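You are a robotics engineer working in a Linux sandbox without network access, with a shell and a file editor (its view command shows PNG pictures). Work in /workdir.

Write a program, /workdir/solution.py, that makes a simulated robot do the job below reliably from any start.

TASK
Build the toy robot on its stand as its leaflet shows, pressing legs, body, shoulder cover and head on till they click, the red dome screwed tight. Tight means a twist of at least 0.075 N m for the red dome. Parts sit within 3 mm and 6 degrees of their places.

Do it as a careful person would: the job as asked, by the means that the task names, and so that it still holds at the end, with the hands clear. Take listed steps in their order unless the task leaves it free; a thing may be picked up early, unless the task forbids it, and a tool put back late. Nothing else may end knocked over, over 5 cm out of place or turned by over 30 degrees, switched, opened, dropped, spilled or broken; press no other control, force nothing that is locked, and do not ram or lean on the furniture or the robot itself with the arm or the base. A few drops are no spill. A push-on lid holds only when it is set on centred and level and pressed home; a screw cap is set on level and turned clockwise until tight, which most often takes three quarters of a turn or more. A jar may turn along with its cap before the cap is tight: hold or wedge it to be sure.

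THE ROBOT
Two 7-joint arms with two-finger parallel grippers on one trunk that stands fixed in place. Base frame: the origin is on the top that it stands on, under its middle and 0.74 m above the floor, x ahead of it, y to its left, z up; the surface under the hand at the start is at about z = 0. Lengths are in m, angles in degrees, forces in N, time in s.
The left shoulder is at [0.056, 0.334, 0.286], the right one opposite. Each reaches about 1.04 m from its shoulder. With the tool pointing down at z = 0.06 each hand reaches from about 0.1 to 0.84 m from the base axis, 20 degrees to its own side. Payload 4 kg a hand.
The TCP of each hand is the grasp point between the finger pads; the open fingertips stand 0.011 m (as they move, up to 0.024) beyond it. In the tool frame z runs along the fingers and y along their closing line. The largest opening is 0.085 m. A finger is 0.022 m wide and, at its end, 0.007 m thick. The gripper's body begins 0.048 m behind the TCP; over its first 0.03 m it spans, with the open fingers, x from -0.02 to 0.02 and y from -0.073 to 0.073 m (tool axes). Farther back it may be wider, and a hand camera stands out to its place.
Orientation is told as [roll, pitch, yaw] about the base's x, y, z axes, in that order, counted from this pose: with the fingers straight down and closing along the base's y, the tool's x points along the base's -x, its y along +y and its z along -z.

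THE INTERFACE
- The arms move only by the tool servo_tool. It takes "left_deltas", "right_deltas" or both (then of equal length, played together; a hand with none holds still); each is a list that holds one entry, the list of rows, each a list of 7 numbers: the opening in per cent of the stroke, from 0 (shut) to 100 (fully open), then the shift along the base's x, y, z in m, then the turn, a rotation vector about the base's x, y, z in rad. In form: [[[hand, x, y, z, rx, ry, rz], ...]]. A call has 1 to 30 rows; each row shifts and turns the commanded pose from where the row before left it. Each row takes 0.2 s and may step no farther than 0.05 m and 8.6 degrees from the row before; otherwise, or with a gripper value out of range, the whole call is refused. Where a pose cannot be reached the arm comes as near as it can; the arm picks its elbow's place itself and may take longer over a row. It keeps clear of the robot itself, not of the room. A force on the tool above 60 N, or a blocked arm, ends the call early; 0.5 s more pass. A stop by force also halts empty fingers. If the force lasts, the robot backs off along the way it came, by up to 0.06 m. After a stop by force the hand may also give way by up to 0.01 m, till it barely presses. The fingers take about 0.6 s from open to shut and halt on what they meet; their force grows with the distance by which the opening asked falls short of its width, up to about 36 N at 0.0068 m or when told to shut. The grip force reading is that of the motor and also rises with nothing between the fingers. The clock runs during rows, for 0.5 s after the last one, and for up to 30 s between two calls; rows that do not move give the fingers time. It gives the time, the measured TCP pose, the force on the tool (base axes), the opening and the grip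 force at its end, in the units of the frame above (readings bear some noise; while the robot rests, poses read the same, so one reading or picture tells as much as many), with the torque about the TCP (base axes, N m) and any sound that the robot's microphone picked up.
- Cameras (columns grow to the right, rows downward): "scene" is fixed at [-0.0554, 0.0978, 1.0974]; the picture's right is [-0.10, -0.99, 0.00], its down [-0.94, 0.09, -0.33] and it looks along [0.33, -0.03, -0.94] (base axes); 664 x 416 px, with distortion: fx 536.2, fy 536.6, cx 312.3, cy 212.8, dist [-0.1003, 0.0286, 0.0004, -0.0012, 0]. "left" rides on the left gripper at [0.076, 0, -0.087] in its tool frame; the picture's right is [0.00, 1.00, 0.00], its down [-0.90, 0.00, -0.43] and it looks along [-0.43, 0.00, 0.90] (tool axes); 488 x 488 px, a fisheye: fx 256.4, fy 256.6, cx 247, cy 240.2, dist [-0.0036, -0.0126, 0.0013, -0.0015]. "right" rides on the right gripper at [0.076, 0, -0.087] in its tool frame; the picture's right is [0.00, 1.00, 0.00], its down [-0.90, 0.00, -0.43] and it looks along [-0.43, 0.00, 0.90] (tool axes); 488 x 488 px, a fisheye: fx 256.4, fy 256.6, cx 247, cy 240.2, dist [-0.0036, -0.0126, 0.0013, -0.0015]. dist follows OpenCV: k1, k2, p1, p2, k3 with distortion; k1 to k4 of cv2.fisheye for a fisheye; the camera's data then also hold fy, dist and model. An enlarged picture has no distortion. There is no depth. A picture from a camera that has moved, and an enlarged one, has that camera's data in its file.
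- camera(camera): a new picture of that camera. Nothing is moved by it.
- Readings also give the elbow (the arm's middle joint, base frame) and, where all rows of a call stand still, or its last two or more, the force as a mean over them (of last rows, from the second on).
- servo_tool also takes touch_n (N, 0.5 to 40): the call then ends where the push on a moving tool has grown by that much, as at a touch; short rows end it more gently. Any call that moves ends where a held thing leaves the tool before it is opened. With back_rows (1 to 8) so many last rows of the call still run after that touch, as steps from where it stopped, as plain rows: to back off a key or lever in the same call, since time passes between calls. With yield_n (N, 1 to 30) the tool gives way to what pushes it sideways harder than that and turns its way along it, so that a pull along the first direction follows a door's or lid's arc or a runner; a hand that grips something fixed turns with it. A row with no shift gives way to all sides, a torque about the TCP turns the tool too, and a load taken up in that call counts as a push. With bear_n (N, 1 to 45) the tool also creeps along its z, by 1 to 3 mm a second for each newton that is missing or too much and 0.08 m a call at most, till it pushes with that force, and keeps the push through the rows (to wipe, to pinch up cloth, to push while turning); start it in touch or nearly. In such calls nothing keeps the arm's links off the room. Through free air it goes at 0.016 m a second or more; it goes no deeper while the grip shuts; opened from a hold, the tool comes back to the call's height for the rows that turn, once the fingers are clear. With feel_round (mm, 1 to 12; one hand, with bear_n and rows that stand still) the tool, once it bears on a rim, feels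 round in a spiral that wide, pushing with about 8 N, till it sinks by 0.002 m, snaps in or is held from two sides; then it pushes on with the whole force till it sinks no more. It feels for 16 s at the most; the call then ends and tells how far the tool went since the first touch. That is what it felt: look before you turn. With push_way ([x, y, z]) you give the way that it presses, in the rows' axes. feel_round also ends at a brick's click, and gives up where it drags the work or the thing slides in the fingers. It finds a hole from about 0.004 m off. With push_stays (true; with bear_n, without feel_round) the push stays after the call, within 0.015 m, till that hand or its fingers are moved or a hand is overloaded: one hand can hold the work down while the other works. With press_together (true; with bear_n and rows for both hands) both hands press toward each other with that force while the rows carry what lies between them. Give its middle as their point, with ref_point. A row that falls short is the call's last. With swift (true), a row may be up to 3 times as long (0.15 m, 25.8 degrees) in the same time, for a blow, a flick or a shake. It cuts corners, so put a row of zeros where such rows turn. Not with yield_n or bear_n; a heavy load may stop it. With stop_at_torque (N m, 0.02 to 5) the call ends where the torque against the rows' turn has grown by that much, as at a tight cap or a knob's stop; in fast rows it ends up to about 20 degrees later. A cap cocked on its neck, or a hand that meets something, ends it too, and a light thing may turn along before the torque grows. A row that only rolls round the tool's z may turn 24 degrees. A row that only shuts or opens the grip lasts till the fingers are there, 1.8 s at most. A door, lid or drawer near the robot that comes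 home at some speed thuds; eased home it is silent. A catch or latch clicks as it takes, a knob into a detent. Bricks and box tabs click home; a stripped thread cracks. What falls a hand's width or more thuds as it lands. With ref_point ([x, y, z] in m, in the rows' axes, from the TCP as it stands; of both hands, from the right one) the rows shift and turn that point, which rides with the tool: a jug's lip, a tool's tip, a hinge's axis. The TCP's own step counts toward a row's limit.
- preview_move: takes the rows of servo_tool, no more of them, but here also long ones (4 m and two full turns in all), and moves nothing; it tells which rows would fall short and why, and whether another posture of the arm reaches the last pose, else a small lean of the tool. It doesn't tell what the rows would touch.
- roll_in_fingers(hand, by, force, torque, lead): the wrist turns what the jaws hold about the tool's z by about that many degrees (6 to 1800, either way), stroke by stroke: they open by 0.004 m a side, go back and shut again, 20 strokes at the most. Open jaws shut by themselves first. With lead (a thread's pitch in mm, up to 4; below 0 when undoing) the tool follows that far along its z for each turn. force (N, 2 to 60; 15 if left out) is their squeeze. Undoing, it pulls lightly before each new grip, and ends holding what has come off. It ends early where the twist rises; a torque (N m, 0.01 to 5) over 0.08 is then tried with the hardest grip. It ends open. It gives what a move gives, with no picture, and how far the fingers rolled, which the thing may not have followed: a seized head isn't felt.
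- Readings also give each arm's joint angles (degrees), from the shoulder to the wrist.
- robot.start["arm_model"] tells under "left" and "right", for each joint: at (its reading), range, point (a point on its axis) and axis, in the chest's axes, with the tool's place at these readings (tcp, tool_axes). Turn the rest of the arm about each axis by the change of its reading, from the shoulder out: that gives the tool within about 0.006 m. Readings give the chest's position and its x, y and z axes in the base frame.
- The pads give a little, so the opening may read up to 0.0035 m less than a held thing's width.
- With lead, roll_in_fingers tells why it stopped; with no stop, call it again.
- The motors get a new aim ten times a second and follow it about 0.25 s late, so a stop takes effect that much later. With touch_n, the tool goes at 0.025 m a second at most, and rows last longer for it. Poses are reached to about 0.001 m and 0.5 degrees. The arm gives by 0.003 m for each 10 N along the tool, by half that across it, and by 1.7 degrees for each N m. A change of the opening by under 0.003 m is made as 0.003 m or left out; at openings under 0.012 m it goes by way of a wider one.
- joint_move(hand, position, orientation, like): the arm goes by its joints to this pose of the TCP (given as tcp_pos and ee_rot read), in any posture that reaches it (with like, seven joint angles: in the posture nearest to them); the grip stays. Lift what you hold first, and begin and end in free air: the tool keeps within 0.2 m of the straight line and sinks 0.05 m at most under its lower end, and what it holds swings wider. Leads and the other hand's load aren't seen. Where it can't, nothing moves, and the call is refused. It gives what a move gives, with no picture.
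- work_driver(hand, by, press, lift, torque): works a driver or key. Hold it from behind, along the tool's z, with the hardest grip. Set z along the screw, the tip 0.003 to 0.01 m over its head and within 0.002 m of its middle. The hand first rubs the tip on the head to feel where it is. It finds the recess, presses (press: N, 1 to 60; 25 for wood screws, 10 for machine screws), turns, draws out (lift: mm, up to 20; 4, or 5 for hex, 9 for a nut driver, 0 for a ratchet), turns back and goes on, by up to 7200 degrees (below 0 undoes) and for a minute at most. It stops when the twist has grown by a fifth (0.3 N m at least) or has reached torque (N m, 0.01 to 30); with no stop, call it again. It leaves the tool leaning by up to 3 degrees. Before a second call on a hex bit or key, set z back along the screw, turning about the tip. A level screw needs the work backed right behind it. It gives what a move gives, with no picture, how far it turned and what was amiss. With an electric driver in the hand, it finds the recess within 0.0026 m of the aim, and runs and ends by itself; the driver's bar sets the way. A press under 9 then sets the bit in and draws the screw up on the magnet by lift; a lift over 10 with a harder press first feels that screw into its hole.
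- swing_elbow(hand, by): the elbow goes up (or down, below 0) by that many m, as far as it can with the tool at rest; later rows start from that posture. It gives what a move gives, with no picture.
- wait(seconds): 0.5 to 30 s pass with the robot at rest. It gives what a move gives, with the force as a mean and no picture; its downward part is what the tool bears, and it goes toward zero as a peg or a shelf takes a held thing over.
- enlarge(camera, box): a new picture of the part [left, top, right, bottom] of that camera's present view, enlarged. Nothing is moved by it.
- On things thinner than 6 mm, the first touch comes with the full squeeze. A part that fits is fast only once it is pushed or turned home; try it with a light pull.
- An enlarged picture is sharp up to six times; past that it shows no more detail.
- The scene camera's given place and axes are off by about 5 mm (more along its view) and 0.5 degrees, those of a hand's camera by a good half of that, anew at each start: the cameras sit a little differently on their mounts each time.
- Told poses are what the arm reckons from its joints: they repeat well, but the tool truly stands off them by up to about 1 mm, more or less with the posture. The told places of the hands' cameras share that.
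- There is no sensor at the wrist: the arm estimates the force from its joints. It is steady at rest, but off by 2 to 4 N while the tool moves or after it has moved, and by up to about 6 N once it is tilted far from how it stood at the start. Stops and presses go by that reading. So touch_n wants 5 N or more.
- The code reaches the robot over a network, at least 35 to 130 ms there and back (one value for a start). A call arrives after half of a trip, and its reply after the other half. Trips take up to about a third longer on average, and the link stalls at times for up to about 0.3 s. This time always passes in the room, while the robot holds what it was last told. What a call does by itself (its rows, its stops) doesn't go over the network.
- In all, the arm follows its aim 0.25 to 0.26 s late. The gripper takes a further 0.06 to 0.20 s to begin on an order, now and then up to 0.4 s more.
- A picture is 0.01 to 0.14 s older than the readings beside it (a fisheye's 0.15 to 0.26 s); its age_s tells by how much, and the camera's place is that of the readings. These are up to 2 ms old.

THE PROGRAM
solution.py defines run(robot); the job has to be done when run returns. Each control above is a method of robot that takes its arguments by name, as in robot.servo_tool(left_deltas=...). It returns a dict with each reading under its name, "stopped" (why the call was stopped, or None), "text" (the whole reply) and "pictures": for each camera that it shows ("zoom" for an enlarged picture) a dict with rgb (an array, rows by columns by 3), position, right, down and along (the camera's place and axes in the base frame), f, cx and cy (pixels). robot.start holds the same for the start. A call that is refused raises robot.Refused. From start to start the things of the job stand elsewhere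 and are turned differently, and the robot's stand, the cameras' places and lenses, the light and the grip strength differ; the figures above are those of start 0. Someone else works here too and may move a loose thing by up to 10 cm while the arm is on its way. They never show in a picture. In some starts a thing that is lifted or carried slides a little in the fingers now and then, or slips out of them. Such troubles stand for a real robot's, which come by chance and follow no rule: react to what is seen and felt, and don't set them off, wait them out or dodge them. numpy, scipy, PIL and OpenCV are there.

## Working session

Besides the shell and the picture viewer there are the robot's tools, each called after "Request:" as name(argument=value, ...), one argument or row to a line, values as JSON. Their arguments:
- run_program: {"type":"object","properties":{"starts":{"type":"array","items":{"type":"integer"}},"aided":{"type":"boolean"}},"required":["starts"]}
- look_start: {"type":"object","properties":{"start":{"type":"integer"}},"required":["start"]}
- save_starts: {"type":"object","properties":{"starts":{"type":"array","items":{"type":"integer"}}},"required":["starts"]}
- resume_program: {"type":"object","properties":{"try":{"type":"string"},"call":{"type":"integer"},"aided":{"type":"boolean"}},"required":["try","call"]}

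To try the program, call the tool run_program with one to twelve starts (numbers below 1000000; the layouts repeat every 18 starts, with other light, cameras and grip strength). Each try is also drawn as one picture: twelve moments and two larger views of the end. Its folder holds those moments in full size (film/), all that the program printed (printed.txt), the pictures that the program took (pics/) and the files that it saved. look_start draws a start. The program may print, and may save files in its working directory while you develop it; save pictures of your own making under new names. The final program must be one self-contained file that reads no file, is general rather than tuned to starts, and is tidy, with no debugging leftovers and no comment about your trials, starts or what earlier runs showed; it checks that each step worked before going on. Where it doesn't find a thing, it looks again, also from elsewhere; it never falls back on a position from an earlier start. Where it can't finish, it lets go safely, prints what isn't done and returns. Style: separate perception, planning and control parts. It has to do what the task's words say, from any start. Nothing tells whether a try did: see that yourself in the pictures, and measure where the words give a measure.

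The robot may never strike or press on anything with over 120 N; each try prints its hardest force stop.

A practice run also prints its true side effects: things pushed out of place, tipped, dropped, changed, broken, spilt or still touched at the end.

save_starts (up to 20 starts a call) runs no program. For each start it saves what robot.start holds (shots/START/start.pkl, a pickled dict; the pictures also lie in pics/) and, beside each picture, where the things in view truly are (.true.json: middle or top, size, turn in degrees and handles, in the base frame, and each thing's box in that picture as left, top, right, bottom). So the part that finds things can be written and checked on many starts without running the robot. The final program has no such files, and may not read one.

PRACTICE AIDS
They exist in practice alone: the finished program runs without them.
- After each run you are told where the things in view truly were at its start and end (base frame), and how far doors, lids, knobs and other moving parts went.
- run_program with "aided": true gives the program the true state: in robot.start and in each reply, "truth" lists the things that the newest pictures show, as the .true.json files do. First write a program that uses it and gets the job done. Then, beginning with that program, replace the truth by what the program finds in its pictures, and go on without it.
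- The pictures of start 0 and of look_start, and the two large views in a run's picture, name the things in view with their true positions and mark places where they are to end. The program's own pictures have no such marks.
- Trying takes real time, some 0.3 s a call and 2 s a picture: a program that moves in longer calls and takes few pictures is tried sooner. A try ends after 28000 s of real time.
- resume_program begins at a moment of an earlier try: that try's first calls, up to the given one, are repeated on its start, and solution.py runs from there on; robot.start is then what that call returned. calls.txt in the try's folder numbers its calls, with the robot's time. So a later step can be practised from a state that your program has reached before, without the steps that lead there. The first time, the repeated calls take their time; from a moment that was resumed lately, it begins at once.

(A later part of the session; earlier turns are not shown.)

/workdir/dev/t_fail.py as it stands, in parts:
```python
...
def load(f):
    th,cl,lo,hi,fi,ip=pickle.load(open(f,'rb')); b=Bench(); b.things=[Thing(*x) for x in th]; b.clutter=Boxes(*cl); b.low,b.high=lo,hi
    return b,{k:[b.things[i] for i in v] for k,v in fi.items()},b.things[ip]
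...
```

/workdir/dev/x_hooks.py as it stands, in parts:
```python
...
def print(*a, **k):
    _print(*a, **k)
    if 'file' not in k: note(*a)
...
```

```bash
cd /workdir/dev; grep -n "===== arm" ../runs/038_start201/log.txt | head -3; awk '/===== arm/{f=1} f' ../runs/038_start201/log.txt | grep -v "follow\|eased" | cut -c1-210 | sed -n 18,150p
```

```text
264:[1046 1401s] ===== arm cpu 136 rss 389 now 194
275:[1089 1474s] ===== arm cpu 145 rss 389 now 194
316:[1220 1626s] ===== arm cpu 155 rss 389 now 211
[1133 1546s] hold arm 126 [ 0.22 -0.35  0.13] [ 0.   -0.01 -0.  ] share 0.84 truth-est [-1.86 -0.83 -0.94] tilt 1 yaw -90.0
[1133 1546s] host post board 127 3 [-0.01  0.29 -0.16] [ 0.2  -0.15 -0.15] share 0.44
[1137 1550s] probe [-0. -0.] [ 0.27 -0.28 15.6 ] entry 14.0 shown 0.56
[1143 1554s] backed off 45.35805627199673 85.48545112587848
[1146 1556s] hold arm 128 [-0.5   0.36 -0.19] [ 0.   -0.01 -0.  ] share 0.90 truth-est [-1.22  0.03 -1.52] tilt 1 yaw -90.0
[1150 1561s] probe [-0.8 -0. ] [ 0.17  0.72 15.4 ] entry 14.0 shown 0.56
[1156 1565s] backed off 37.09126080865559 70.74354325378948
[1159 1567s] hold arm 129 [-0.48  0.14 -0.19] [ 0.   -0.01  0.  ] share 0.88 truth-est [-0.84  0.12 -1.34] tilt 0 yaw -90.0
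[1163 1572s] probe [ 1.2 -0. ] [ 1.67  0.12 14.4 ] entry 14.0 shown 0.56
[1169 1576s] backed off 39.95673726539528 77.17460626785149
[1172 1577s] hold arm 130 [-0.32  0.4  -0.12] [ 0.01 -0.01 -0.  ] share 0.91 truth-est [-0.43  0.07 -1.14] tilt 1 yaw -90.0
[1176 1582s] probe [-1.4  0.4] [-1.83 -0.18 15.6 ] entry 14.0 shown 0.56
[1182 1586s] backed off 45.16930597275055 86.10120253555053
[1185 1587s] hold arm 131 [-0.24  0.21 -0.07] [ 0.01 -0.01 -0.  ] share 0.87 truth-est [-1.08  0.11 -1.79] tilt 1 yaw -90.0
[1194 1596s] host post board 132 2 [0.09 0.11 0.08] [-0.22  0.15  0.24] share 0.45
[1197 1599s] hold arm 133 [-0.05  0.34  0.01] [ 0.   -0.01 -0.  ] share 0.87 truth-est [-1.53 -0.21 -1.22] tilt 1 yaw -90.0
[1197 1599s] host post board 134 3 [-0.01  0.31 -0.11] [ 0.23 -0.14 -0.13] share 0.43
[1201 1604s] probe [-0.4 -0.6] [-0.34 -0.72 15.37] entry 14.0 shown 0.56
[1207 1608s] backed off 44.6907385433389 83.03975724557682
[1210 1610s] hold arm 135 [-0.17 -0.01 -0.05] [ 0.   -0.01 -0.  ] share 0.90 truth-est [-1.29 -0.66 -1.79] tilt 1 yaw -90.0
[1214 1617s] probe [ 1.  -0.6] [ 1.36 -0.12  1.77] entry 14.0 shown 0.56
[1215 1620s] press 14.0 [ 2.9 -0.2 13.4] [ 0.02  0.71 -0.12]
[1220 1626s] ===== arm cpu 155 rss 389 now 211
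[1229 1645s] examine arm 136 2 [-0.67  0.33  1.17] [ 0.75 -0.09 -0.33] share 0.68 truth-est [ 1.36 -0.63 -1.03] tilt 1 yaw -90.0
[1241 1663s] take arm 137 3 [-0.08 -0.16  0.47] [0.09 0.09 0.4 ] share 0.61 truth-est [ 1.45 -0.48 -1.5 ] tilt 1 yaw -90.0 left tilt 1 w 20
[1246 1670s] gripped 0.02 0.02 [-0.08 -0.25  0.08] [ 0.19 -0.06 -0.24]
[1248 1671s] hold arm 138 [0.05 0.61 0.04] [-0.  0.  0.] share 0.55 truth-est [ 0.63 -0.32 -1.45] tilt 0 yaw -90.0
[1250 1678s] placing body [291.17 534.83  72.25] drop 0 tilt 0
[1252 1679s] hold arm 139 [ 0.36 -1.06  0.18] [-0.1   1.15  0.06] share 0.85 truth-est [ 0.72 -1.01 -1.72] tilt 1 yaw -20.0
[1260 1686s] host body 140 2 [-0.49 -0.31  0.11] [-0.16  0.07  0.01] share 0.61 truth-est [ 0.9  -0.55 -0.28] tilt 0 yaw -20.0
[1263 1690s] hold arm 141 [-0.15 -0.25 -0.09] [-0.  0. -0.] share 0.82 truth-est [ 0.8  -0.14 -0.88] tilt 1 yaw -20.0
[1263 1690s] host body 142 3 [0. 0. 0.] [-0.02  0.01 -0.01] share 0.61 truth-est [ 0.9  -0.55 -0.28] tilt 0 yaw -20.0
[1267 1697s] probe [-0. -0.] [0.39 0.47 1.04] entry 14.0 shown 0.48
[1268 1699s] press 14.0 [-0.2 -0.5 15.7] [-0.03  0.21 -0.01]
[1283 1714s] seated arm 143 3 [-0.79 -0.13  0.94] [1.1  2.57 0.  ] share 0.67 truth-est [ 0.69  0.22 -1.28] tilt 3 yaw -19.0
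[1283 1714s] ===== arm cpu 162 rss 389 now 211
[1291 1730s] examine arm 144 2 [-5.49 27.62 -0.57] [ 4.01 -4.17  5.03] share 0.64 truth-est [ 1.2   0.01 -0.87] tilt 95 yaw -121.0
[1302 1746s] take arm 145 3 [-0.09  0.41 -0.66] [0.73 1.48 0.32] share 0.71 truth-est [ 1.29 -0.39 -0.21] tilt 95 yaw -121.0 left tilt 10 w 17
[1307 1753s] gripped 0.0164 0.017 [ 1.42  0.69 -0.43] [ 0.14 -0.1  -0.13]
[1309 1754s] hold arm 146 [ 0.27 -0.23  0.2 ] [ 0.    0.   -0.02] share 0.69 truth-est [1.32 0.15 0.08] tilt 95 yaw -120.0
[1311 1759s] placing table [251.84 966.87  12.5 ] drop 0 tilt 2
[1313 1760s] hold arm 147 [0.22 0.7  0.12] [-0.   -0.    0.01] share 0.91 truth-est [ 0.96 -0.87 -0.65] tilt 91 yaw -90.0
[1316 1764s] hold arm 148 [-0. -0. -0.] [0. 0. 0.] share 0.93 truth-est [ 0.26 -0.27  0.05] tilt 91 yaw -90.0
[1318 1767s] put down [-1.14 -0.09  0.32] [-1.5 -1.9  1.8]
[1320 1770s] ===== arm cpu 170 rss 389 now 212
[1327 1785s] examine arm 149 2 [-1.15 -0.49  0.34] [-0.14  0.16 -0.02] share 0.67 truth-est [ 1.29 -0.39 -0.59] tilt 92 yaw -90.0
[1339 1806s] take arm 150 3 [-1.13 -0.14 -0.15] [ 0.45 -0.42  0.27] share 0.67 truth-est [ 2.42 -0.24 -0.44] tilt 92 yaw -90.0 left tilt 61 w 34
[1344 1814s] gripped 0.0341 0.034 [-1.29 -0.68 -0.36] [0.23 0.16 0.27]
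[1346 1815s] hold arm 151 [0.37 0.14 0.18] [-0.02  0.    0.01] share 0.65 truth-est [ 2.1  -0.86 -0.69] tilt 92 yaw -90.0
[1351 1829s] placing post board [404.31 207.31  16.86] drop 0 tilt 30
[1353 1830s] hold arm 152 [-2.41 -0.33  2.09] [ 0.52 -3.33 -0.26] share 0.94 truth-est [ 0.02  0.22 -1.5 ] tilt 3 yaw -90.0
[1359 1845s] placing table [170.87 980.73  12.5 ] drop 0 tilt 65
[1361 1846s] hold arm 153 [ 0.06 -0.13  0.  ] [-0.    0.01  0.  ] share 0.96 truth-est [1.66 0.61 0.62] tilt 91 yaw -61.0
[1364 1849s] hold arm 154 [-0.17 -0.36 -0.11] [-0.    0.01  0.  ] share 0.97 truth-est [ 1.18 -0.06  0.53] tilt 91 yaw -61.0
[1366 1852s] put down [-0.02 -0.17 -0.11] [-1.2  2.   2. ]
[1368 1855s] Setback: the arm slid in the fingers
[1368 1855s] ===== arm cpu 179 rss 389 now 212
[1376 1876s] examine arm 155 2 [0.7  0.57 0.38] [-0.19 -0.13 -0.85] share 0.69 truth-est [ 0.89  0.12 -0.62] tilt 92 yaw -61.0
[1388 1903s] take arm 156 3 [-0.75 -0.49 -0.36] [ 0.51 -0.13 -0.  ] share 0.67 truth-est [ 1.63  0.61 -0.26] tilt 92 yaw -61.0 left tilt 62 w 34
[1393 1910s] gripped 0.0341 0.034 [ 0.17 -0.06 -0.39] [ 0.03 -0.37  0.03]
[1395 1911s] hold arm 157 [-0.45 -0.36 -0.16] [-0.01  0.    0.01] share 0.68 truth-est [1.15 0.41 0.05] tilt 92 yaw -61.0
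[1398 1917s] SOUND thud
[1398 1917s] STOPPED stopped (left hand): the held thing left the tool; the commanded pose is now the measured one 0.0
[1398 1917s] Setback: the arm slipped out of the fingers
[1398 1917s] ===== arm cpu 186 rss 389 now 214
[1406 1937s] examine toy 158 2 [ 0.62 -0.11  0.  ] [ 0.  -0.  -0.3] share 0.53
[1414 1958s] seated arm 159 2 [-0.81  0.52 -0.8 ] [-0.24 -0.16  0.01] share 0.62 truth-est [ 0.93  0.1  -0.49] tilt 3 yaw -19.0
[1414 1958s] ===== arm cpu 190 rss 389 now 214
[1426 1976s] search arm 160 2 [-107.31   -1.23   -3.63] [ 6.94  2.78 91.85] share 0.65 truth-est [ 1.63 -0.39  0.53] tilt 92 yaw 22.0
[1433 1993s] examine arm 161 2 [ 0.77 -0.33  1.32] [-0.09  0.71 -0.01] share 0.63 truth-est [ 0.86 -0.05 -0.79] tilt 92 yaw 22.0
[1445 2014s] take arm 162 3 [ 0.41 -1.06  0.13] [-0.19  0.36  0.05] share 0.68 truth-est [ 0.44  1.01 -0.92] tilt 92 yaw 22.0 left tilt 47 w 34
[1450 2022s] gripped 0.0341 0.034 [ 0.63 -0.13 -1.37] [-0.14 -0.04  0.17]
[1452 2023s] hold arm 163 [ 0.27 -0.2   0.1 ] [-0.01 -0.    0.02] share 0.70 truth-est [-0.35  0.81 -1.04] tilt 92 yaw 22.0
[1457 2037s] placing post board [324.31 207.33  16.76] drop 0 tilt 45
[1459 2038s] hold arm 164 [-0.07  0.26 -0.01] [ 0. -0. -0.] share 0.96 truth-est [-0.15  0.02 -0.62] tilt 1 yaw -90.0
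[1467 2046s] host post board 165 2 [-1.58  3.53 -0.05] [ 2.68 -0.53 -1.83] share 0.17
[1470 2058s] placing table [228.16 118.46  12.5 ] drop 0 tilt 47
[1472 2059s] hold arm 166 [0.65 0.79 0.23] [0. 0. 0.] share 0.90 truth-est [-0.39 -0.03 -1.01] tilt 91 yaw 90.0
[1475 2062s] hold arm 167 [-0.01 -0.32 -0.  ] [-0. -0. -0.] share 0.83 truth-est [-0.31 -0.33 -0.88] tilt 91 yaw 90.0
[1477 2066s] put down [0.06 0.03 0.95] [0.7 2.7 2.3]
[1479 2068s] Setback: the post board is not where it should be
[1479 2068s] ===== arm cpu 202 rss 389 now 214
[1489 2092s] examine toy 168 2 [0.25 0.16 0.  ] [-0.   -0.    0.02] share 0.53
[1497 2113s] seated arm 169 2 [-0.11 -0.04 -0.05] [ 0.12  0.01 -0.99] share 0.60 truth-est [ 0.78 -0.05 -0.43] tilt 3 yaw -19.0
[1497 2113s] ===== arm cpu 207 rss 389 now 214
[1506 2133s] examine arm 170 2 [-1.23 -0.39  0.22] [-0.24  0.33 -0.31] share 0.68 truth-est [ 1.09 -0.07 -0.46] tilt 92 yaw 90.0
[1522 2166s] take arm 171 3 [1.68 0.18 0.04] [-0.05 -0.33 -0.16] share 0.66 truth-est [-0.58 -0.25 -0.51] tilt 92 yaw 90.0 right tilt 47 w 34
[1527 2173s] gripped 0.0341 0.034 [-0.1  -0.3  -0.14] [0.03 0.01 0.43]
[1529 2174s] hold arm 172 [ 0.17 -0.09  0.07] [-0. -0.  0.] share 0.70 truth-est [-0.41 -0.01 -0.59] tilt 92 yaw 89.0
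[1532 2184s] placing post board [404.32 241.31  16.86] drop 0 tilt 45
[1534 2185s] hold arm 173 [ 1.59 -0.46  0.64] [-0.   -0.    0.01] share 0.86 truth-est [ 0.47  0.72 -0.07] tilt 0 yaw 90.0
[1542 2192s] host post board 174 2 [ 2.78 -2.43 -0.64] [-0.23  0.57  0.16] share 0.15
[1548 2205s] placing table [102.42 431.44  12.5 ] drop 0 tilt 47
[1550 2206s] hold arm 175 [ 0.35 -0.    0.19] [0.05 0.77 0.26] share 0.92 truth-est [ 0.13  0.71 -1.33] tilt 92 yaw 60.0
[1553 2209s] hold arm 176 [ 0. -0.  0.] [0. 0. 0.] share 0.80 truth-est [ 0.09  0.46 -0.56] tilt 91 yaw 60.0
[1555 2212s] put down [0.29 1.09 1.12] [ 0.3  0.4 -1.3]
[1557 2215s] Setback: the post board is not where it should be
[1557 2215s] ===== arm cpu 217 rss 389 now 214
[1567 2240s] examine toy 177 2 [-0.28 -0.02 -0.  ] [ 0.   -0.    0.15] share 0.52
[1575 2261s] seated arm 178 2 [ 0.12 -0.17  0.09] [-0.06 -0.02  0.43] share 0.61 truth-est [ 0.92  0.   -0.52] tilt 3 yaw -19.0
[1575 2261s] ===== arm cpu 222 rss 389 now 214
[1585 2296s] examine arm 179 2 [-0.43  1.63  0.34] [-0.08  0.53 -0.21] share 0.64 truth-est [ 1.55 -0.52 -0.59] tilt 92 yaw 60.0
[1599 2321s] take arm 180 3 [ 0.87 -0.18 -0.04] [ 0.14 -0.22  0.14] share 0.63 truth-est [ 0.68 -0.34 -0.54] tilt 92 yaw 60.0 right tilt 47 w 34
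[1604 2328s] gripped 0.0341 0.034 [ 0.28  0.77 -0.3 ] [ 0.14 -0.09 -0.26]
[1606 2329s] hold arm 181 [ 0.04 -0.36  0.01] [-0. -0.  0.] share 0.63 truth-est [ 0.63  0.5  -0.57] tilt 92 yaw 60.0
[1611 2341s] placing post board [404.32 241.31  16.86] drop 0 tilt 45
[1613 2342s] hold arm 182 [0.23 0.2  0.08] [ 0. -0. -0.] share 0.84 truth-est [ 0.65 -0.21  0.3 ] tilt 0 yaw 90.0
[1621 2348s] host post board 183 2 [ 2.84 -2.03 -0.38] [-0.29  0.65  0.01] share 0.16
[1627 2361s] placing table [ 72.42 461.44  12.5 ] drop 0 tilt 46
[1629 2362s] hold arm 184 [-0.18 -0.21 -0.05] [-0.  0. -0.] share 0.88 truth-est [ 0.02  0.06 -0.18] tilt 91 yaw 60.0
[1632 2365s] hold arm 185 [ 0.09 -0.01  0.05] [-0.17 -0.08 -0.24] share 0.98 truth-est [ 0.63  0.3  -0.41] tilt 91 yaw 60.0
[1634 2369s] put down [0.71 1.11 0.48] [ 0.2  1.  -2.8]
[1636 2372s] Setback: the post board is not where it should be
[1636 2372s] ===== arm cpu 232 rss 389 now 214
[1646 2396s] examine toy 186 2 [0.13 0.06 0.  ] [ 0.   -0.    0.02] share 0.51
[1654 2418s] seated arm 187 2 [-0.04 -0.2  -0.13] [-0.02  0.   -0.09] share 0.61 truth-est [ 0.83  0.12 -0.39] tilt 3 yaw -19.0
[1654 2418s] ===== arm cpu 237 rss 389 now 214
[1664 2450s] examine arm 188 2 [-0.02  1.43  0.35] [-0.26  0.49 -0.05] share 0.64 truth-est [ 1.14 -0.32 -0.6 ] tilt 92 yaw 60.0
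[1680 2488s] take arm 189 3 [ 0.61 -0.47 -0.65] [-0.56 -0.04  0.11] share 0.59 truth-est [0.53 0.15 0.05] tilt 92 yaw 60.0 right tilt 62 w 34
[1685 2495s] gripped 0.0341 0.034 [-0.23 -0.9  -0.55] [-0.05 -0.05  0.21]
[1687 2496s] hold arm 190 [0.15 0.12 0.07] [-0.01  0.    0.01] share 0.54 truth-est [ 0.    0.69 -0.06] tilt 92 yaw 59.0
[1692 2508s] placing post board [404.32 241.31  16.86] drop 0 tilt 30
[1694 2509s] hold arm 191 [0.34 0.5  0.16] [-0.02  0.16  0.29] share 0.87 truth-est [-0.29  0.29  0.39] tilt 1 yaw 91.0
[1702 2516s] host post board 192 2 [ 2.9  -1.41 -0.71] [ 0.51  0.38 -0.25] share 0.14
[1708 2529s] placing table [ 72.42 461.44  12.5 ] drop 0 tilt 62
[1710 2530s] hold arm 193 [-0.03 -0.39  0.01] [ 0. -0. -0.] share 0.89 truth-est [0.23 0.63 0.08] tilt 92 yaw 59.0
[1713 2533s] hold arm 194 [0. 0. 0.] [0. 0. 0.] share 0.94 truth-est [ 0.28 -0.02  0.64] tilt 91 yaw 59.0
[1715 2537s] put down [0.06 0.69 0.22] [0.2 1.  1.1]
[1717 2540s] Setback: the post board is not where it should be
[1717 2540s] ===== arm cpu 246 rss 389 now 214
[1728 2566s] examine toy 195 2 [-0.06 -0.21  0.  ] [ 0.   -0.   -0.03] share 0.50
[1736 2587s] seated arm 196 2 [-0.07  0.23  0.05] [ 0.05 -0.01 -0.04] share 0.61 truth-est [ 0.96  0.12 -0.44] tilt 3 yaw -19.0
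[1736 2587s] ===== arm cpu 251 rss 389 now 214
```

View /workdir/runs/038_start201/film.png

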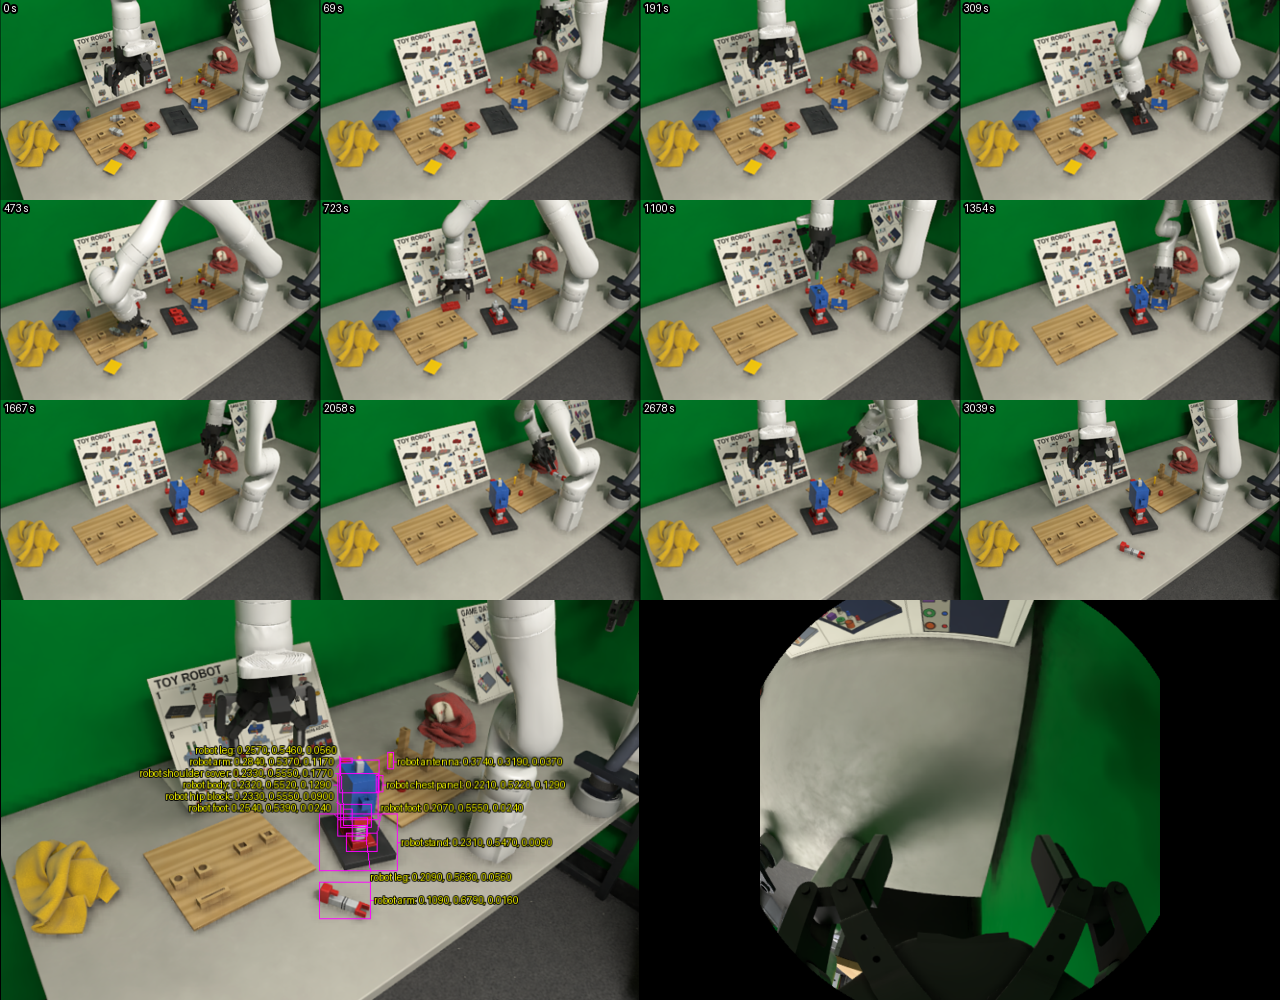

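```bash
cd /workdir/dev; cat > /tmp/q.py <<'EOF'
import pickle,glob
last=None
for f in sorted(glob.glob('/workdir/runs/038_start201/v*.pkl'))[110:175]:
    d=pickle.load(open(f,'rb'))
    a=[(x['name'][6:],[round(v*1000) for v in x['centre']]) for x in d['truth'] if 'antenna' in x['name'] or 'arm' in x['name'] or 'collar' in x['name']]
    if a!=last: print(f.split('/')[-1],a)
    last=a
EOF
python3 /tmp/q.py; sed -n 1225,1295p ../runs/038_start201/calls.txt | cut -c1-170
```

```text
v111_hold.pkl [('arm', [343, 258, 20]), ('arm', [435, 434, 17]), ('collar', [465, 178, 5]), ('antenna', [410, 375, 37]), ('antenna', [375, 305, 37])]
v119_hold.pkl [('arm', [132, 870, 51]), ('arm', [435, 434, 17]), ('collar', [465, 178, 5]), ('antenna', [410, 375, 37]), ('antenna', [375, 305, 37])]
v120_hold.pkl [('arm', [132, 869, 25]), ('arm', [435, 434, 17]), ('collar', [465, 178, 5]), ('antenna', [410, 375, 37]), ('antenna', [375, 305, 37])]
v121_examine.pkl [('arm', [132, 868, 11]), ('arm', [435, 434, 17]), ('collar', [465, 178, 5]), ('antenna', [410, 375, 37]), ('antenna', [375, 305, 37])]
v124_hold.pkl [('arm', [403, 196, 115]), ('arm', [435, 434, 17]), ('collar', [465, 178, 5]), ('antenna', [410, 375, 37]), ('antenna', [375, 305, 37])]
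v125_host.pkl [('arm', [404, 196, 115]), ('arm', [435, 434, 17]), ('collar', [465, 178, 5]), ('antenna', [410, 375, 37]), ('antenna', [375, 305, 37])]
v126_hold.pkl [('arm', [402, 213, 83]), ('arm', [435, 434, 17]), ('collar', [465, 178, 5]), ('antenna', [410, 375, 37]), ('antenna', [375, 305, 37])]
v128_hold.pkl [('arm', [403, 213, 83]), ('arm', [435, 434, 17]), ('collar', [465, 178, 5]), ('antenna', [410, 375, 37]), ('antenna', [375, 305, 37])]
v129_hold.pkl [('arm', [402, 215, 83]), ('arm', [435, 436, 17]), ('collar', [465, 178, 5]), ('antenna', [410, 376, 37]), ('antenna', [375, 306, 37])]
v130_hold.pkl [('arm', [405, 213, 83]), ('arm', [435, 436, 17]), ('collar', [465, 178, 5]), ('antenna', [410, 376, 37]), ('antenna', [375, 306, 37])]
v131_hold.pkl [('arm', [401, 213, 82]), ('arm', [435, 436, 17]), ('collar', [465, 178, 5]), ('antenna', [410, 376, 37]), ('antenna', [375, 306, 37])]
v132_host.pkl [('arm', [404, 196, 115]), ('arm', [435, 436, 17]), ('collar', [465, 178, 5]), ('antenna', [410, 376, 37]), ('antenna', [375, 306, 37])]
v133_hold.pkl [('arm', [403, 214, 83]), ('arm', [435, 436, 17]), ('collar', [465, 178, 5]), ('antenna', [410, 376, 37]), ('antenna', [375, 306, 37])]
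v135_hold.pkl [('arm', [402, 213, 82]), ('arm', [435, 436, 17]), ('collar', [465, 178, 5]), ('antenna', [410, 376, 37]), ('antenna', [375, 306, 37])]
v136_examine.pkl [('arm', [405, 214, 62]), ('arm', [435, 436, 17]), ('collar', [465, 178, 5]), ('antenna', [410, 376, 37]), ('antenna', [375, 306, 37])]
v138_hold.pkl [('arm', [404, 214, 62]), ('arm', [435, 438, 17]), ('collar', [465, 178, 5]), ('antenna', [409, 376, 37]), ('antenna', [374, 306, 37])]
v139_hold.pkl [('arm', [302, 531, 169]), ('arm', [430, 462, 16]), ('collar', [465, 178, 5]), ('antenna', [406, 391, 37]), ('antenna', [374, 319, 37])]
v140_host.pkl [('arm', [302, 531, 170]), ('arm', [430, 462, 16]), ('collar', [465, 178, 5]), ('antenna', [406, 391, 37]), ('antenna', [374, 319, 37])]
v141_hold.pkl [('arm', [285, 538, 138]), ('arm', [430, 462, 16]), ('collar', [465, 178, 5]), ('antenna', [406, 391, 37]), ('antenna', [374, 319, 37])]
v143_seated.pkl [('arm', [284, 537, 117]), ('arm', [430, 462, 16]), ('collar', [465, 178, 5]), ('antenna', [406, 391, 37]), ('antenna', [374, 319, 37])]
v146_hold.pkl [('arm', [284, 537, 117]), ('arm', [430, 463, 16]), ('collar', [465, 178, 5]), ('antenna', [406, 391, 37]), ('antenna', [374, 319, 37])]
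v147_hold.pkl [('arm', [284, 537, 117]), ('arm', [208, 974, 50]), ('collar', [465, 178, 5]), ('antenna', [406, 391, 37]), ('antenna', [374, 319, 37])]
v148_hold.pkl [('arm', [284, 537, 117]), ('arm', [207, 973, 23]), ('collar', [465, 178, 5]), ('antenna', [406, 391, 37]), ('antenna', [374, 319, 37])]
v149_examine.pkl [('arm', [284, 537, 117]), ('arm', [207, 973, 11]), ('collar', [465, 178, 5]), ('antenna', [406, 391, 37]), ('antenna', [374, 319, 37])]
v152_hold.pkl [('arm', [284, 537, 117]), ('arm', [401, 198, 114]), ('collar', [465, 178, 5]), ('antenna', [406, 391, 37]), ('antenna', [374, 319, 37])]
v153_hold.pkl [('arm', [284, 537, 117]), ('arm', [130, 965, 52]), ('collar', [465, 178, 5]), ('antenna', [406, 391, 37]), ('antenna', [374, 319, 37])]
v154_hold.pkl [('arm', [284, 537, 117]), ('arm', [129, 965, 24]), ('collar', [465, 178, 5]), ('antenna', [406, 391, 37]), ('antenna', [374, 319, 37])]
v155_examine.pkl [('arm', [284, 537, 117]), ('arm', [130, 965, 11]), ('collar', [465, 178, 5]), ('antenna', [406, 391, 37]), ('antenna', [374, 319, 37])]
v157_hold.pkl [('arm', [284, 537, 117]), ('arm', [129, 965, 11]), ('collar', [465, 178, 5]), ('antenna', [406, 391, 37]), ('antenna', [374, 319, 37])]
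v158_examine.pkl [('arm', [284, 537, 117]), ('arm', [130, 920, 11]), ('collar', [465, 178, 5]), ('antenna', [406, 391, 37]), ('antenna', [374, 319, 37])]
v163_hold.pkl [('arm', [284, 537, 117]), ('arm', [129, 920, 11]), ('collar', [465, 178, 5]), ('antenna', [406, 391, 37]), ('antenna', [374, 319, 37])]
v164_hold.pkl [('arm', [284, 537, 117]), ('arm', [324, 197, 116]), ('collar', [465, 178, 5]), ('antenna', [406, 391, 37]), ('antenna', [374, 319, 37])]
v165_host.pkl [('arm', [284, 537, 117]), ('arm', [324, 196, 117]), ('collar', [465, 178, 5]), ('antenna', [406, 391, 37]), ('antenna', [374, 319, 37])]
v166_hold.pkl [('arm', [284, 537, 117]), ('arm', [272, 112, 51]), ('collar', [465, 178, 5]), ('antenna', [406, 391, 37]), ('antenna', [374, 319, 37])]
v167_hold.pkl [('arm', [284, 537, 117]), ('arm', [273, 111, 22]), ('collar', [465, 178, 5]), ('antenna', [406, 391, 37]), ('antenna', [374, 319, 37])]
v168_examine.pkl [('arm', [284, 537, 117]), ('arm', [273, 111, 11]), ('collar', [465, 178, 5]), ('antenna', [406, 391, 37]), ('antenna', [374, 319, 37])]
v173_hold.pkl [('arm', [284, 537, 117]), ('arm', [404, 252, 114]), ('collar', [465, 178, 5]), ('antenna', [406, 391, 37]), ('antenna', [374, 319, 37])]
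v174_host.pkl [('arm', [284, 537, 117]), ('arm', [405, 252, 114]), ('collar', [465, 178, 5]), ('antenna', [406, 391, 37]), ('antenna', [374, 319, 37])]
v175_hold.pkl [('arm', [284, 537, 117]), ('arm', [138, 404, 50]), ('collar', [465, 178, 5]), ('antenna', [406, 391, 37]), ('antenna', [374, 319, 37])]
1225 1633.8 s joint_move
1226 1642.6 s joint_move
1227 1643.7 s joint_move
1228 1644.9 s wait
1229 1645.0 s enlarge
1230 1649.7 s joint_move
1231 1654.1 s joint_move
1232 1655.4 s servo_tool
1233 1656.5 s wait
1234 1656.5 s enlarge
1235 1657.9 s servo_tool
1236 1659.8 s servo_tool
1237 1660.8 s wait
1238 1660.8 s enlarge
1239 1662.2 s servo_tool
1240 1663.2 s wait
1241 1663.3 s enlarge
1242 1665.2 s servo_tool
1243 1666.5 s servo_tool
1244 1667.9 s servo_tool
1245 1669.2 s servo_tool
1246 1670.3 s servo_tool
1247 1671.4 s wait
1248 1671.4 s enlarge
1249 1674.2 s servo_tool
1250 1677.6 s joint_move
1251 1678.6 s wait
1252 1678.7 s enlarge
1253 1680.2 s servo_tool
1254 1681.2 s wait
1255 1681.4 s enlarge
1256 1682.7 s servo_tool
1257 1683.9 s servo_tool
1258 1684.9 s wait
1259 1685.0 s enlarge
1260 1686.1 s servo_tool
1261 1688.5 s servo_tool
1262 1689.5 s wait
1263 1689.6 s enlarge
1264 1690.6 s servo_tool
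1265 1691.3 s servo_tool
1266 1692.5 s servo_tool
1267 1696.8 s servo_tool
1268 1699.3 s servo_tool
1269 1700.5 s servo_tool
1270 1701.6 s servo_tool
1271 1702.8 s servo_tool
1272 1703.9 s servo_tool
1273 1705.7 s servo_tool
1274 1707.3 s servo_tool
1275 1708.4 s wait
1276 1708.4 s enlarge
1277 1709.8 s servo_tool
1278 1710.8 s servo_tool
1279 1711.8 s wait
1280 1712.0 s enlarge
1281 1712.9 s servo_tool
1282 1714.0 s wait
1283 1714.0 s enlarge
1284 1715.9 s servo_tool
1285 1718.4 s joint_move
1286 1719.5 s wait
1287 1719.5 s enlarge
1288 1727.1 s joint_move
1289 1729.2 s joint_move
1290 1730.3 s wait
1291 1730.3 s enlarge
1292 1737.8 s joint_move
1293 1739.2 s servo_tool
1294 1740.3 s wait
1295 1740.3 s enlarge
```

```bash
cd /workdir/dev; grep -n -B8 -A6 "no way to the cover" ../runs/038_start205/log.txt | cut -c1-230; echo; grep -B8 -A3 "proper hold" ../runs/038_start209/log.txt | cut -c1-200; echo; awk '/===== panel/{f=1} /===== cover/{f=0} f' ../runs/038_start202/log.txt | grep -v "follow\|eased" | cut -c1-170
```

```text
156-[674 974s] host body 73 2 [ 1.09  0.53 -0.41] [ 0.2  -0.34  0.07] share 0.72 truth-est [-1.49 -0.99 -0.06] tilt 0 yaw -90.0
157-[677 977s] follow 118 0.99 []
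158-[677 977s] hold panel 74 [-0.23 -0.2  -0.17] [-0.  0.  0.] share 0.99 truth-est [-1.23 -0.15 -0.39] tilt 0 yaw -90.0
159-[677 977s] host body 75 3 [ 0.   -0.   -0.02] [ 0.03 -0.02 -0.01] share 0.64 truth-est [-1.49 -0.99 -0.05] tilt 0 yaw -90.0
160-[681 983s] probe [-0. -0.] [-0.55  0.58 19.78] entry 28.0 shown 0.54
161-[693 994s] seated panel 76 3 [0.38 0.47 0.25] [-0.75 -4.11 -0.08] share 0.64 truth-est [-2.36 -0.3  -0.17] tilt 2 yaw -90.0
162-[693 994s] ===== cover cpu 106 rss 386 now 194
163-[703 1021s] examine cover 77 2 [0.05 0.35 0.66] [0.29 0.1  0.08] share 0.72 truth-est [-0.26 -0.46 -0.81] tilt 0 yaw 29.0
164:[703 1021s] Setback: there is no way to the cover
165-[703 1021s] ===== cover cpu 113 rss 386 now 194
166-[711 1040s] examine cover 78 2 [ 0.17 -0.15  0.14] [-0.13  0.08 -0.08] share 0.71 truth-est [-0.42 -0.31 -0.95] tilt 0 yaw 29.0
167:[711 1040s] Setback: there is no way to the cover
168-[711 1040s] ===== cover cpu 117 rss 386 now 194
169-[720 1063s] examine cover 79 2 [-0.01  0.11  0.06] [ 0.06 -0.04 -0.  ] share 0.74 truth-est [-0.42 -0.42 -1.02] tilt 0 yaw 29.0
170-[732 1079s] take cover 80 3 [-0.69  0.41 -0.14] [0.11 0.01 0.02] share 0.74 truth-est [ 0.27 -0.83 -0.88] tilt 0 yaw 29.0 left tilt 60 w 14
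171-[737 1086s] gripped 0.0141 0.014 [-0.1  -0.13  0.15] [-0.09 -0.17 -0.02]
172-[739 1087s] hold cover 81 [-0.07 -0.44 -0.04] [ 0.  0. -0.] share 0.70 truth-est [-0.15 -1.15 -0.84] tilt 0 yaw 29.0
173-[746 1113s] placing body [243.29 500.96 156.06] drop 0 tilt 60

[598 909s] hold battery 63 [-0.02 -0.01 -0.02] [0. 0. 0.] share 0.91 truth-est [ 0.57 -0.73 -0.77] tilt 1 yaw 32.0
[598 909s] host body 64 3 [ 0.02  0.01 -0.02] [ 0.02  0.03 -0.02] share 0.73 truth-est [ 0.27 -1.13 -0.72] tilt 0 yaw 12.0
[603 919s] probe [-0. -0.] [-0.14  0.04  5.81] entry 36.0 shown 0.71
[615 930s] seated battery 65 3 [-0.38  0.29 -0.26] [-0.25  1.11  0.28] share 0.74 truth-est [ 0.65 -0.57 -0.6 ] tilt 0 yaw 31.0
[615 930s] ===== battery cpu 98 rss 386 now 194
[623 946s] examine battery 66 2 [-0.69 -0.72 -0.41] [178.71  -0.96   3.36] share 0.77 truth-est [-0.05 -0.76  0.14] tilt 90 yaw -90.0
[634 969s] take battery 67 3 [-0.3  -0.27  0.92] [-0.   -0.51 -0.06] share 0.67 truth-est [ 0.24 -0.5  -0.77] tilt 90 yaw -90.0 left tilt 13 w 14
[639 976s] gripped 0.0 0.014 [-0.71  0.07 -0.48] [-0.34 -0.12 -0.17]
[641 979s] Setback: the fingers did not get a proper hold of the battery
[641 979s] ===== battery cpu 103 rss 386 now 194
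[648 993s] examine battery 68 2 [ 1.05 28.75 -0.42] [-29.11   0.21   0.82] share 0.63 truth-est [ 0.19 -0.24 -0.35] tilt 90 yaw 91.0
[659 1008s] take battery 69 3 [ 0.35 -0.39  0.09] [-0.   -0.07  0.06] share 0.66 truth-est [-0.16  0.15 -0.44] tilt 90 yaw 91.0 left tilt 14 w 14

[692 1048s] ===== panel cpu 106 rss 399 now 303
[702 1072s] examine panel 76 2 [ 0.28  0.83 -0.25] [-0.06 -0.14  0.03] share 0.51 truth-est [-0.02 -1.82  0.34] tilt 90 yaw 112.0
[715 1099s] take panel 77 3 [-0.05 -1.06 -0.43] [-0.    0.06 -0.05] share 0.68 truth-est [ 0.03 -0.76  0.77] tilt 90 yaw 112.0 left tilt 45 w 44
[720 1106s] gripped 0.044 0.044 [ 0.23 -0.12  0.28] [-0.02 -0.24  0.26]
[722 1108s] hold panel 78 [-0.2  -0.47 -0.15] [ 0.   -0.02 -0.  ] share 0.64 truth-est [-0.71 -0.33  0.53] tilt 90 yaw 112.0
[725 1121s] placing body [236.9   58.46 104.77] drop 20 tilt 45
[727 1122s] hold panel 79 [0.06 0.83 0.08] [ 0.   -0.01 -0.  ] share 0.86 truth-est [ 0.33 -0.52 -0.92] tilt 1 yaw -106.0
[735 1131s] host body 80 2 [-0.71 -0.08  0.41] [-0.18  0.24  0.31] share 0.70 truth-est [ 0.24  0.01 -1.19] tilt 0 yaw -106.0
[738 1134s] hold panel 81 [-0.9   0.04 -0.66] [ 0.09 -2.97 -0.09] share 0.94 truth-est [-0.2   0.55 -0.21] tilt 0 yaw -106.0
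[738 1134s] host body 82 3 [0.07 0.08 0.21] [0.07 0.11 0.  ] share 0.65 truth-est [ 0.17 -0.07 -1.4 ] tilt 0 yaw -106.0
[742 1139s] probe [-0. -0.] [-1.    0.27 26.93] entry 28.0 shown 0.62
[748 1143s] backed off 34.696468459104 50.851349496405966
[751 1145s] hold panel 83 [-0.11 -0.03 -0.08] [ 0. -0. -0.] share 0.94 truth-est [-0.49  0.39 -1.16] tilt 3 yaw -106.0
[755 1150s] probe [ 0.8 -0. ] [ 0.7  -0.63 26.53] entry 28.0 shown 0.62
[761 1154s] backed off 26.481709911863742 54.1036788753742
[764 1156s] hold panel 84 [-0.06 -0.31 -0.05] [ 0. -0. -0.] share 0.94 truth-est [-1.21  0.6  -0.71] tilt 3 yaw -106.0
[768 1162s] probe [-0.6 -0.6] [-1.3  -0.53 26.63] entry 28.0 shown 0.62
[774 1165s] backed off 30.914641146633038 52.59237883693243
[777 1167s] hold panel 85 [ 0.  0. -0.] [0. 0. 0.] share 0.93 truth-est [-0.26  0.57 -0.76] tilt 3 yaw -106.0
[781 1173s] probe [-0.   0.8] [-0.4   0.67 26.83] entry 28.0 shown 0.62
[787 1176s] backed off 29.602557380810005 50.559195385447936
[790 1178s] hold panel 86 [-0.18 -0.04 -0.13] [ 0. -0. -0.] share 0.94 truth-est [-0.85 -0.18 -0.41] tilt 3 yaw -106.0
[799 1189s] host body 87 2 [-0.12 -0.27 -0.21] [ 0.01 -0.21  0.31] share 0.70 truth-est [ 0.29  0.19 -1.19] tilt 0 yaw -106.0
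[802 1192s] hold panel 88 [ 0.11 -0.02  0.09] [ 0. -0. -0.] share 0.95 truth-est [-0.38  0.49 -0.31] tilt 3 yaw -106.0
[802 1192s] host body 89 3 [-0.08 -0.07 -0.2 ] [-0.1  -0.12  0.02] share 0.66 truth-est [ 0.37  0.27 -0.99] tilt 0 yaw -106.0
[806 1197s] probe [ 1.6 -0. ] [ 1.8   0.09 27.  ] entry 28.0 shown 0.67
[812 1201s] backed off 23.13324115658228 28.770269696879954
[815 1203s] hold panel 90 [-0.25 -0.21 -0.19] [ 0. -0. -0.] share 0.96 truth-est [-0.84  0.76 -0.96] tilt 3 yaw -106.0
[819 1208s] probe [0.8 0.6] [ 0.9   0.39 27.1 ] entry 28.0 shown 0.67
[825 1212s] backed off 35.19999226918087 40.64142635325054
[828 1214s] hold panel 91 [ 0.04 -0.02  0.03] [ 0. -0. -0.] share 0.95 truth-est [-0.38  0.45 -0.56] tilt 3 yaw -106.0
[832 1219s] probe [-1.8  0.4] [-2.4   0.59 27.2 ] entry 28.0 shown 0.67
[838 1222s] backed off 29.808654521244794 48.73922820447538
[841 1224s] hold panel 92 [-0.62 -0.07 -0.47] [-0.01 -0.86  0.03] share 0.97 truth-est [-1.15  0.29 -0.27] tilt 3 yaw -106.0
[845 1229s] probe [-0.  -0.6] [ 0.06 -0.25 27.74] entry 28.0 shown 0.67
[851 1233s] backed off 25.424357005326797 35.726282973096595
[854 1235s] hold panel 93 [ 0.08 -0.05  0.06] [ 0. -0. -0.] share 0.97 truth-est [-0.94  0.86 -0.12] tilt 4 yaw -106.0
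[863 1245s] host body 94 2 [ 0.07 -0.03  0.05] [0.08 0.1  0.31] share 0.71 truth-est [ 0.3   0.3  -1.04] tilt 0 yaw -106.0
[866 1248s] hold panel 95 [ 0. -0. -0.] [0. 0. 0.] share 0.98 truth-est [-1.56  0.64 -0.64] tilt 3 yaw -106.0
[866 1248s] host body 96 3 [0.08 0.1  0.23] [ 0.05  0.12 -0.02] share 0.66 truth-est [ 0.22  0.2  -1.27] tilt 0 yaw -106.0
[870 1254s] probe [-0.6  0.2] [-1.09  0.65 27.16] entry 28.0 shown 0.68
[876 1258s] backed off 26.457975213827552 37.48740643436162
[879 1260s] hold panel 97 [ 0.44 -0.21  0.34] [-0.06  0.58  0.05] share 0.97 truth-est [-0.56  0.04 -0.78] tilt 4 yaw -106.0
[883 1265s] probe [ 1.4 -0.8] [ 1.14 -1.42 26.87] entry 28.0 shown 0.68
[889 1269s] backed off 28.27686355278079 34.21205029167472
[892 1271s] hold panel 98 [-0.    0.63  0.02] [ 0. -0. -0.] share 0.95 truth-est [-0.44  0.31 -0.66] tilt 3 yaw -105.0
[896 1276s] probe [-2.  -0.4] [-2.46 -1.12 26.67] entry 28.0 shown 0.68
[902 1280s] backed off 46.95048796721062 48.53735653491718
[905 1282s] hold panel 99 [-0.26  0.35 -0.19] [-0.08 -0.09  0.07] share 0.97 truth-est [-0.83 -0.21  0.04] tilt 3 yaw -105.0
[909 1287s] probe [-0.8 -1. ] [-1.16 -1.02 27.17] entry 28.0 shown 0.68
[915 1291s] backed off 25.39711457023741 36.62601806328947
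[918 1293s] hold panel 100 [-0.02  0.4   0.  ] [0.01 0.43 0.  ] share 0.97 truth-est [-1.25  0.2  -0.82] tilt 3 yaw -105.0
[924 1309s] placing table [403.58 153.43  18.  ] drop 0 tilt 42
[926 1310s] hold panel 101 [0.66 0.77 0.53] [-0.01  3.47 -0.01] share 0.85 truth-est [0.43 0.71 0.01] tilt 87 yaw 30.0
[929 1313s] hold panel 102 [-0.07 -0.3  -0.05] [-0.  0.  0.] share 0.84 truth-est [ 0.72  0.81 -0.42] tilt 91 yaw 30.0
[931 1317s] put down [ 0.19 -0.24  0.51] [-0.5  1.3  0.5]
[933 1319s] Setback: the panel does not go in
[933 1319s] ===== panel cpu 121 rss 399 now 303
[940 1335s] examine toy 103 2 [-0.37  0.13 -0.  ] [ 0.   -0.    0.25] share 0.49
[948 1349s] seated battery 104 2 [-0.35 -1.29 -0.57] [-1.67 -1.74  0.8 ] share 0.63 truth-est [-0.49  0.76 -0.47] tilt 0 yaw -88.0
[955 1358s] seated battery 105 2 [-0.23 -0.38 -0.25] [ 0.42 -0.94  0.93] share 0.64 truth-est [ 0.16  0.64 -0.18] tilt 0 yaw -41.0
[955 1358s] ===== panel cpu 126 rss 399 now 303
[963 1378s] examine panel 106 2 [0.58 0.63 0.  ] [0.23 0.16 0.03] share 0.76 truth-est [ 0.34 -0.4  -0.  ] tilt 90 yaw 30.0
[979 1407s] take panel 107 3 [ 0.69 -0.69  0.26] [-0.47 -0.1  -0.03] share 0.74 truth-est [-0.35  0.29 -0.26] tilt 90 yaw 30.0 right tilt 30 w 44
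[984 1414s] gripped 0.044 0.044 [-0.3  -0.17 -0.69] [-0.06  0.12 -0.09]
[986 1415s] hold panel 108 [ 0.   -0.16  0.02] [ 0.    0.01 -0.01] share 0.62 truth-est [-0.58  1.15 -0.25] tilt 90 yaw 30.0
[989 1430s] SOUND thud, thud, thud
[989 1430s] STOPPED stopped (right hand): the held thing left the tool; the commanded pose is now the measured one 0.0
[989 1430s] Setback: the panel slipped out of the fingers
[989 1430s] ===== panel cpu 132 rss 399 now 303
[996 1447s] examine toy 109 2 [ 1.12  0.84 -0.  ] [ 0.   -0.    0.22] share 0.40
[1004 1458s] seated battery 110 2 [ 0.23 -0.21 -0.13] [ 0.27 -0.79  0.3 ] share 0.67 truth-est [-1.79  0.05 -0.34] tilt 0 yaw -88.0
[1011 1467s] seated battery 111 2 [ 0.13 -0.28 -0.09] [-0.07 -0.28 -0.16] share 0.66 truth-est [-1.18  0.04 -0.09] tilt 0 yaw -41.0
[1011 1467s] ===== panel cpu 137 rss 399 now 303
[1104 1591s] search panel 112 12 [310.89 582.64   8.12] [  8.07   7.1  -76.92] share 0.20 truth-est [-513.79 -438.12  -27.33] tilt 63 yaw 73.0
[1113 1611s] examine panel 113 2 [-18.02 -24.13 -25.58] [-91.44  64.94 -82.61] share 0.23 truth-est [-495.77 -414.     -1.75] tilt 63 yaw 73.0
[1203 1739s] search panel 114 14 [-98.04  -6.13  19.75] [ 9.5  80.59 21.27] share 0.29 truth-est [-397.73 -407.86  -21.5 ] tilt 63 yaw 73.0
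[1211 1763s] examine panel 115 2 [34.53 23.49 29.51] [-50.39 -44.69 -90.5 ] share 0.35 truth-est [-432.26 -431.35  -51.01] tilt 63 yaw 73.0
[1211 1763s] Setback: no panel was found that can be gripped
[1211 1763s] ===== panel cpu 160 rss 399 now 303
[1224 1787s] search panel 116 2 [37.92 40.89  9.78] [-1.51 12.18  0.21] share 0.07 truth-est [-240.82  103.62  -28.99] tilt 63 yaw 73.0
[1308 1896s] search panel 117 13 [174.23 519.22 -22.67] [ 29.11 -99.87  65.43] share 0.28 truth-est [-377.13 -374.7     3.47] tilt 63 yaw 73.0
[1316 1922s] examine panel 118 2 [-0.57  0.82  1.29] [ 2.31 -3.07  0.08] share 0.36 truth-est [-376.56 -375.52    2.18] tilt 63 yaw 73.0
[1406 2022s] search panel 119 14 [-373.75 -376.16    3.96] [-44.02  -0.41  95.99] share 0.63 truth-est [-2.82  0.64 -1.78] tilt 63 yaw 73.0
[1413 2046s] examine panel 120 1 [-3.75 -0.05 -3.08] [ 0.07 -0.01 -0.08] share 0.78 truth-est [0.93 0.7  1.3 ] tilt 63 yaw 73.0
[1427 2073s] take panel 121 3 [0.34 1.28 0.44] [ 0.36 -0.11 -0.43] share 0.79 truth-est [ 0.59 -0.59  0.86] tilt 63 yaw 73.0 left tilt 42 w 44
[1432 2081s] gripped 0.044 0.044 [ 0.09 -0.52 -0.14] [-0.24  0.04 -0.02]
[1434 2082s] hold panel 122 [-0.22  0.01 -0.16] [ 0.   -0.01 -0.  ] share 0.75 truth-est [ 0.68 -0.16  0.59] tilt 63 yaw 72.0
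[1438 2092s] placing table [255.   517.83  18.  ] drop 0 tilt 15
[1440 2093s] hold panel 123 [ 0.33 -0.49  0.23] [ 0.    0.01 -0.  ] share 0.89 truth-est [-0.74 -1.13 -0.12] tilt 90 yaw 0.0
[1443 2096s] hold panel 124 [ 0.05 -0.27  0.07] [ 0.09  0.16 -0.24] share 0.91 truth-est [-0.54 -0.8   0.61] tilt 90 yaw 0.0
[1445 2100s] put down [-0.2   0.63 -0.64] [-0.2  0.3  0. ]
[1447 2102s] ===== panel cpu 191 rss 399 now 303
[1454 2116s] examine panel 125 2 [-0.19  0.94 -0.76] [ 0.1   0.19 -0.27] share 0.67 truth-est [ 0.19 -1.76  0.76] tilt 90 yaw 0.0
[1468 2149s] take panel 126 3 [ 0.37 -1.53  1.1 ] [-0.74 -0.22  0.14] share 0.74 truth-est [-0.18 -0.23 -0.34] tilt 90 yaw 0.0 right tilt 30 w 44
[1473 2156s] gripped 0.044 0.044 [ 0.22  0.2  -0.35] [ 0.04 -0.16 -0.01]
[1475 2157s] hold panel 127 [0.18 0.36 0.1 ] [ 0. -0. -0.] share 0.75 truth-est [-0.72  0.56 -0.34] tilt 90 yaw 0.0
[1478 2167s] placing body [236.82  58.67 105.35] drop 20 tilt 60
[1480 2168s] hold panel 128 [-0.01 -0.88 -0.02] [ 0.  0. -0.] share 0.97 truth-est [-0.19 -0.77 -0.42] tilt 1 yaw -105.0
[1488 2177s] host body 129 2 [ 1.32 -0.5  -1.28] [ 0.32 -0.13 -0.26] share 0.71 truth-est [-1.85 -0.32  0.  ] tilt 0 yaw -105.0
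[1494 2181s] hold panel 130 [ 0.1  -0.23  0.05] [ 0.  0. -0.] share 0.70 truth-est [-0.8  -0.58  0.26] tilt 0 yaw -105.0
[1494 2181s] host body 131 3 [ 0.07 -0.05  0.05] [ 0.04  0.14 -0.02] share 0.71 truth-est [-0.91 -0.27 -0.05] tilt 1 yaw -105.0
[1498 2187s] probe [-0. -0.] [-0.31 -0.56 20.37] entry 28.0 shown 0.70
[1510 2199s] seated panel 132 3 [-0.24 -0.38 -0.64] [ 0.2   0.07 -0.35] share 0.54 truth-est [-2.31 -0.22  0.48] tilt 2 yaw -105.0
```

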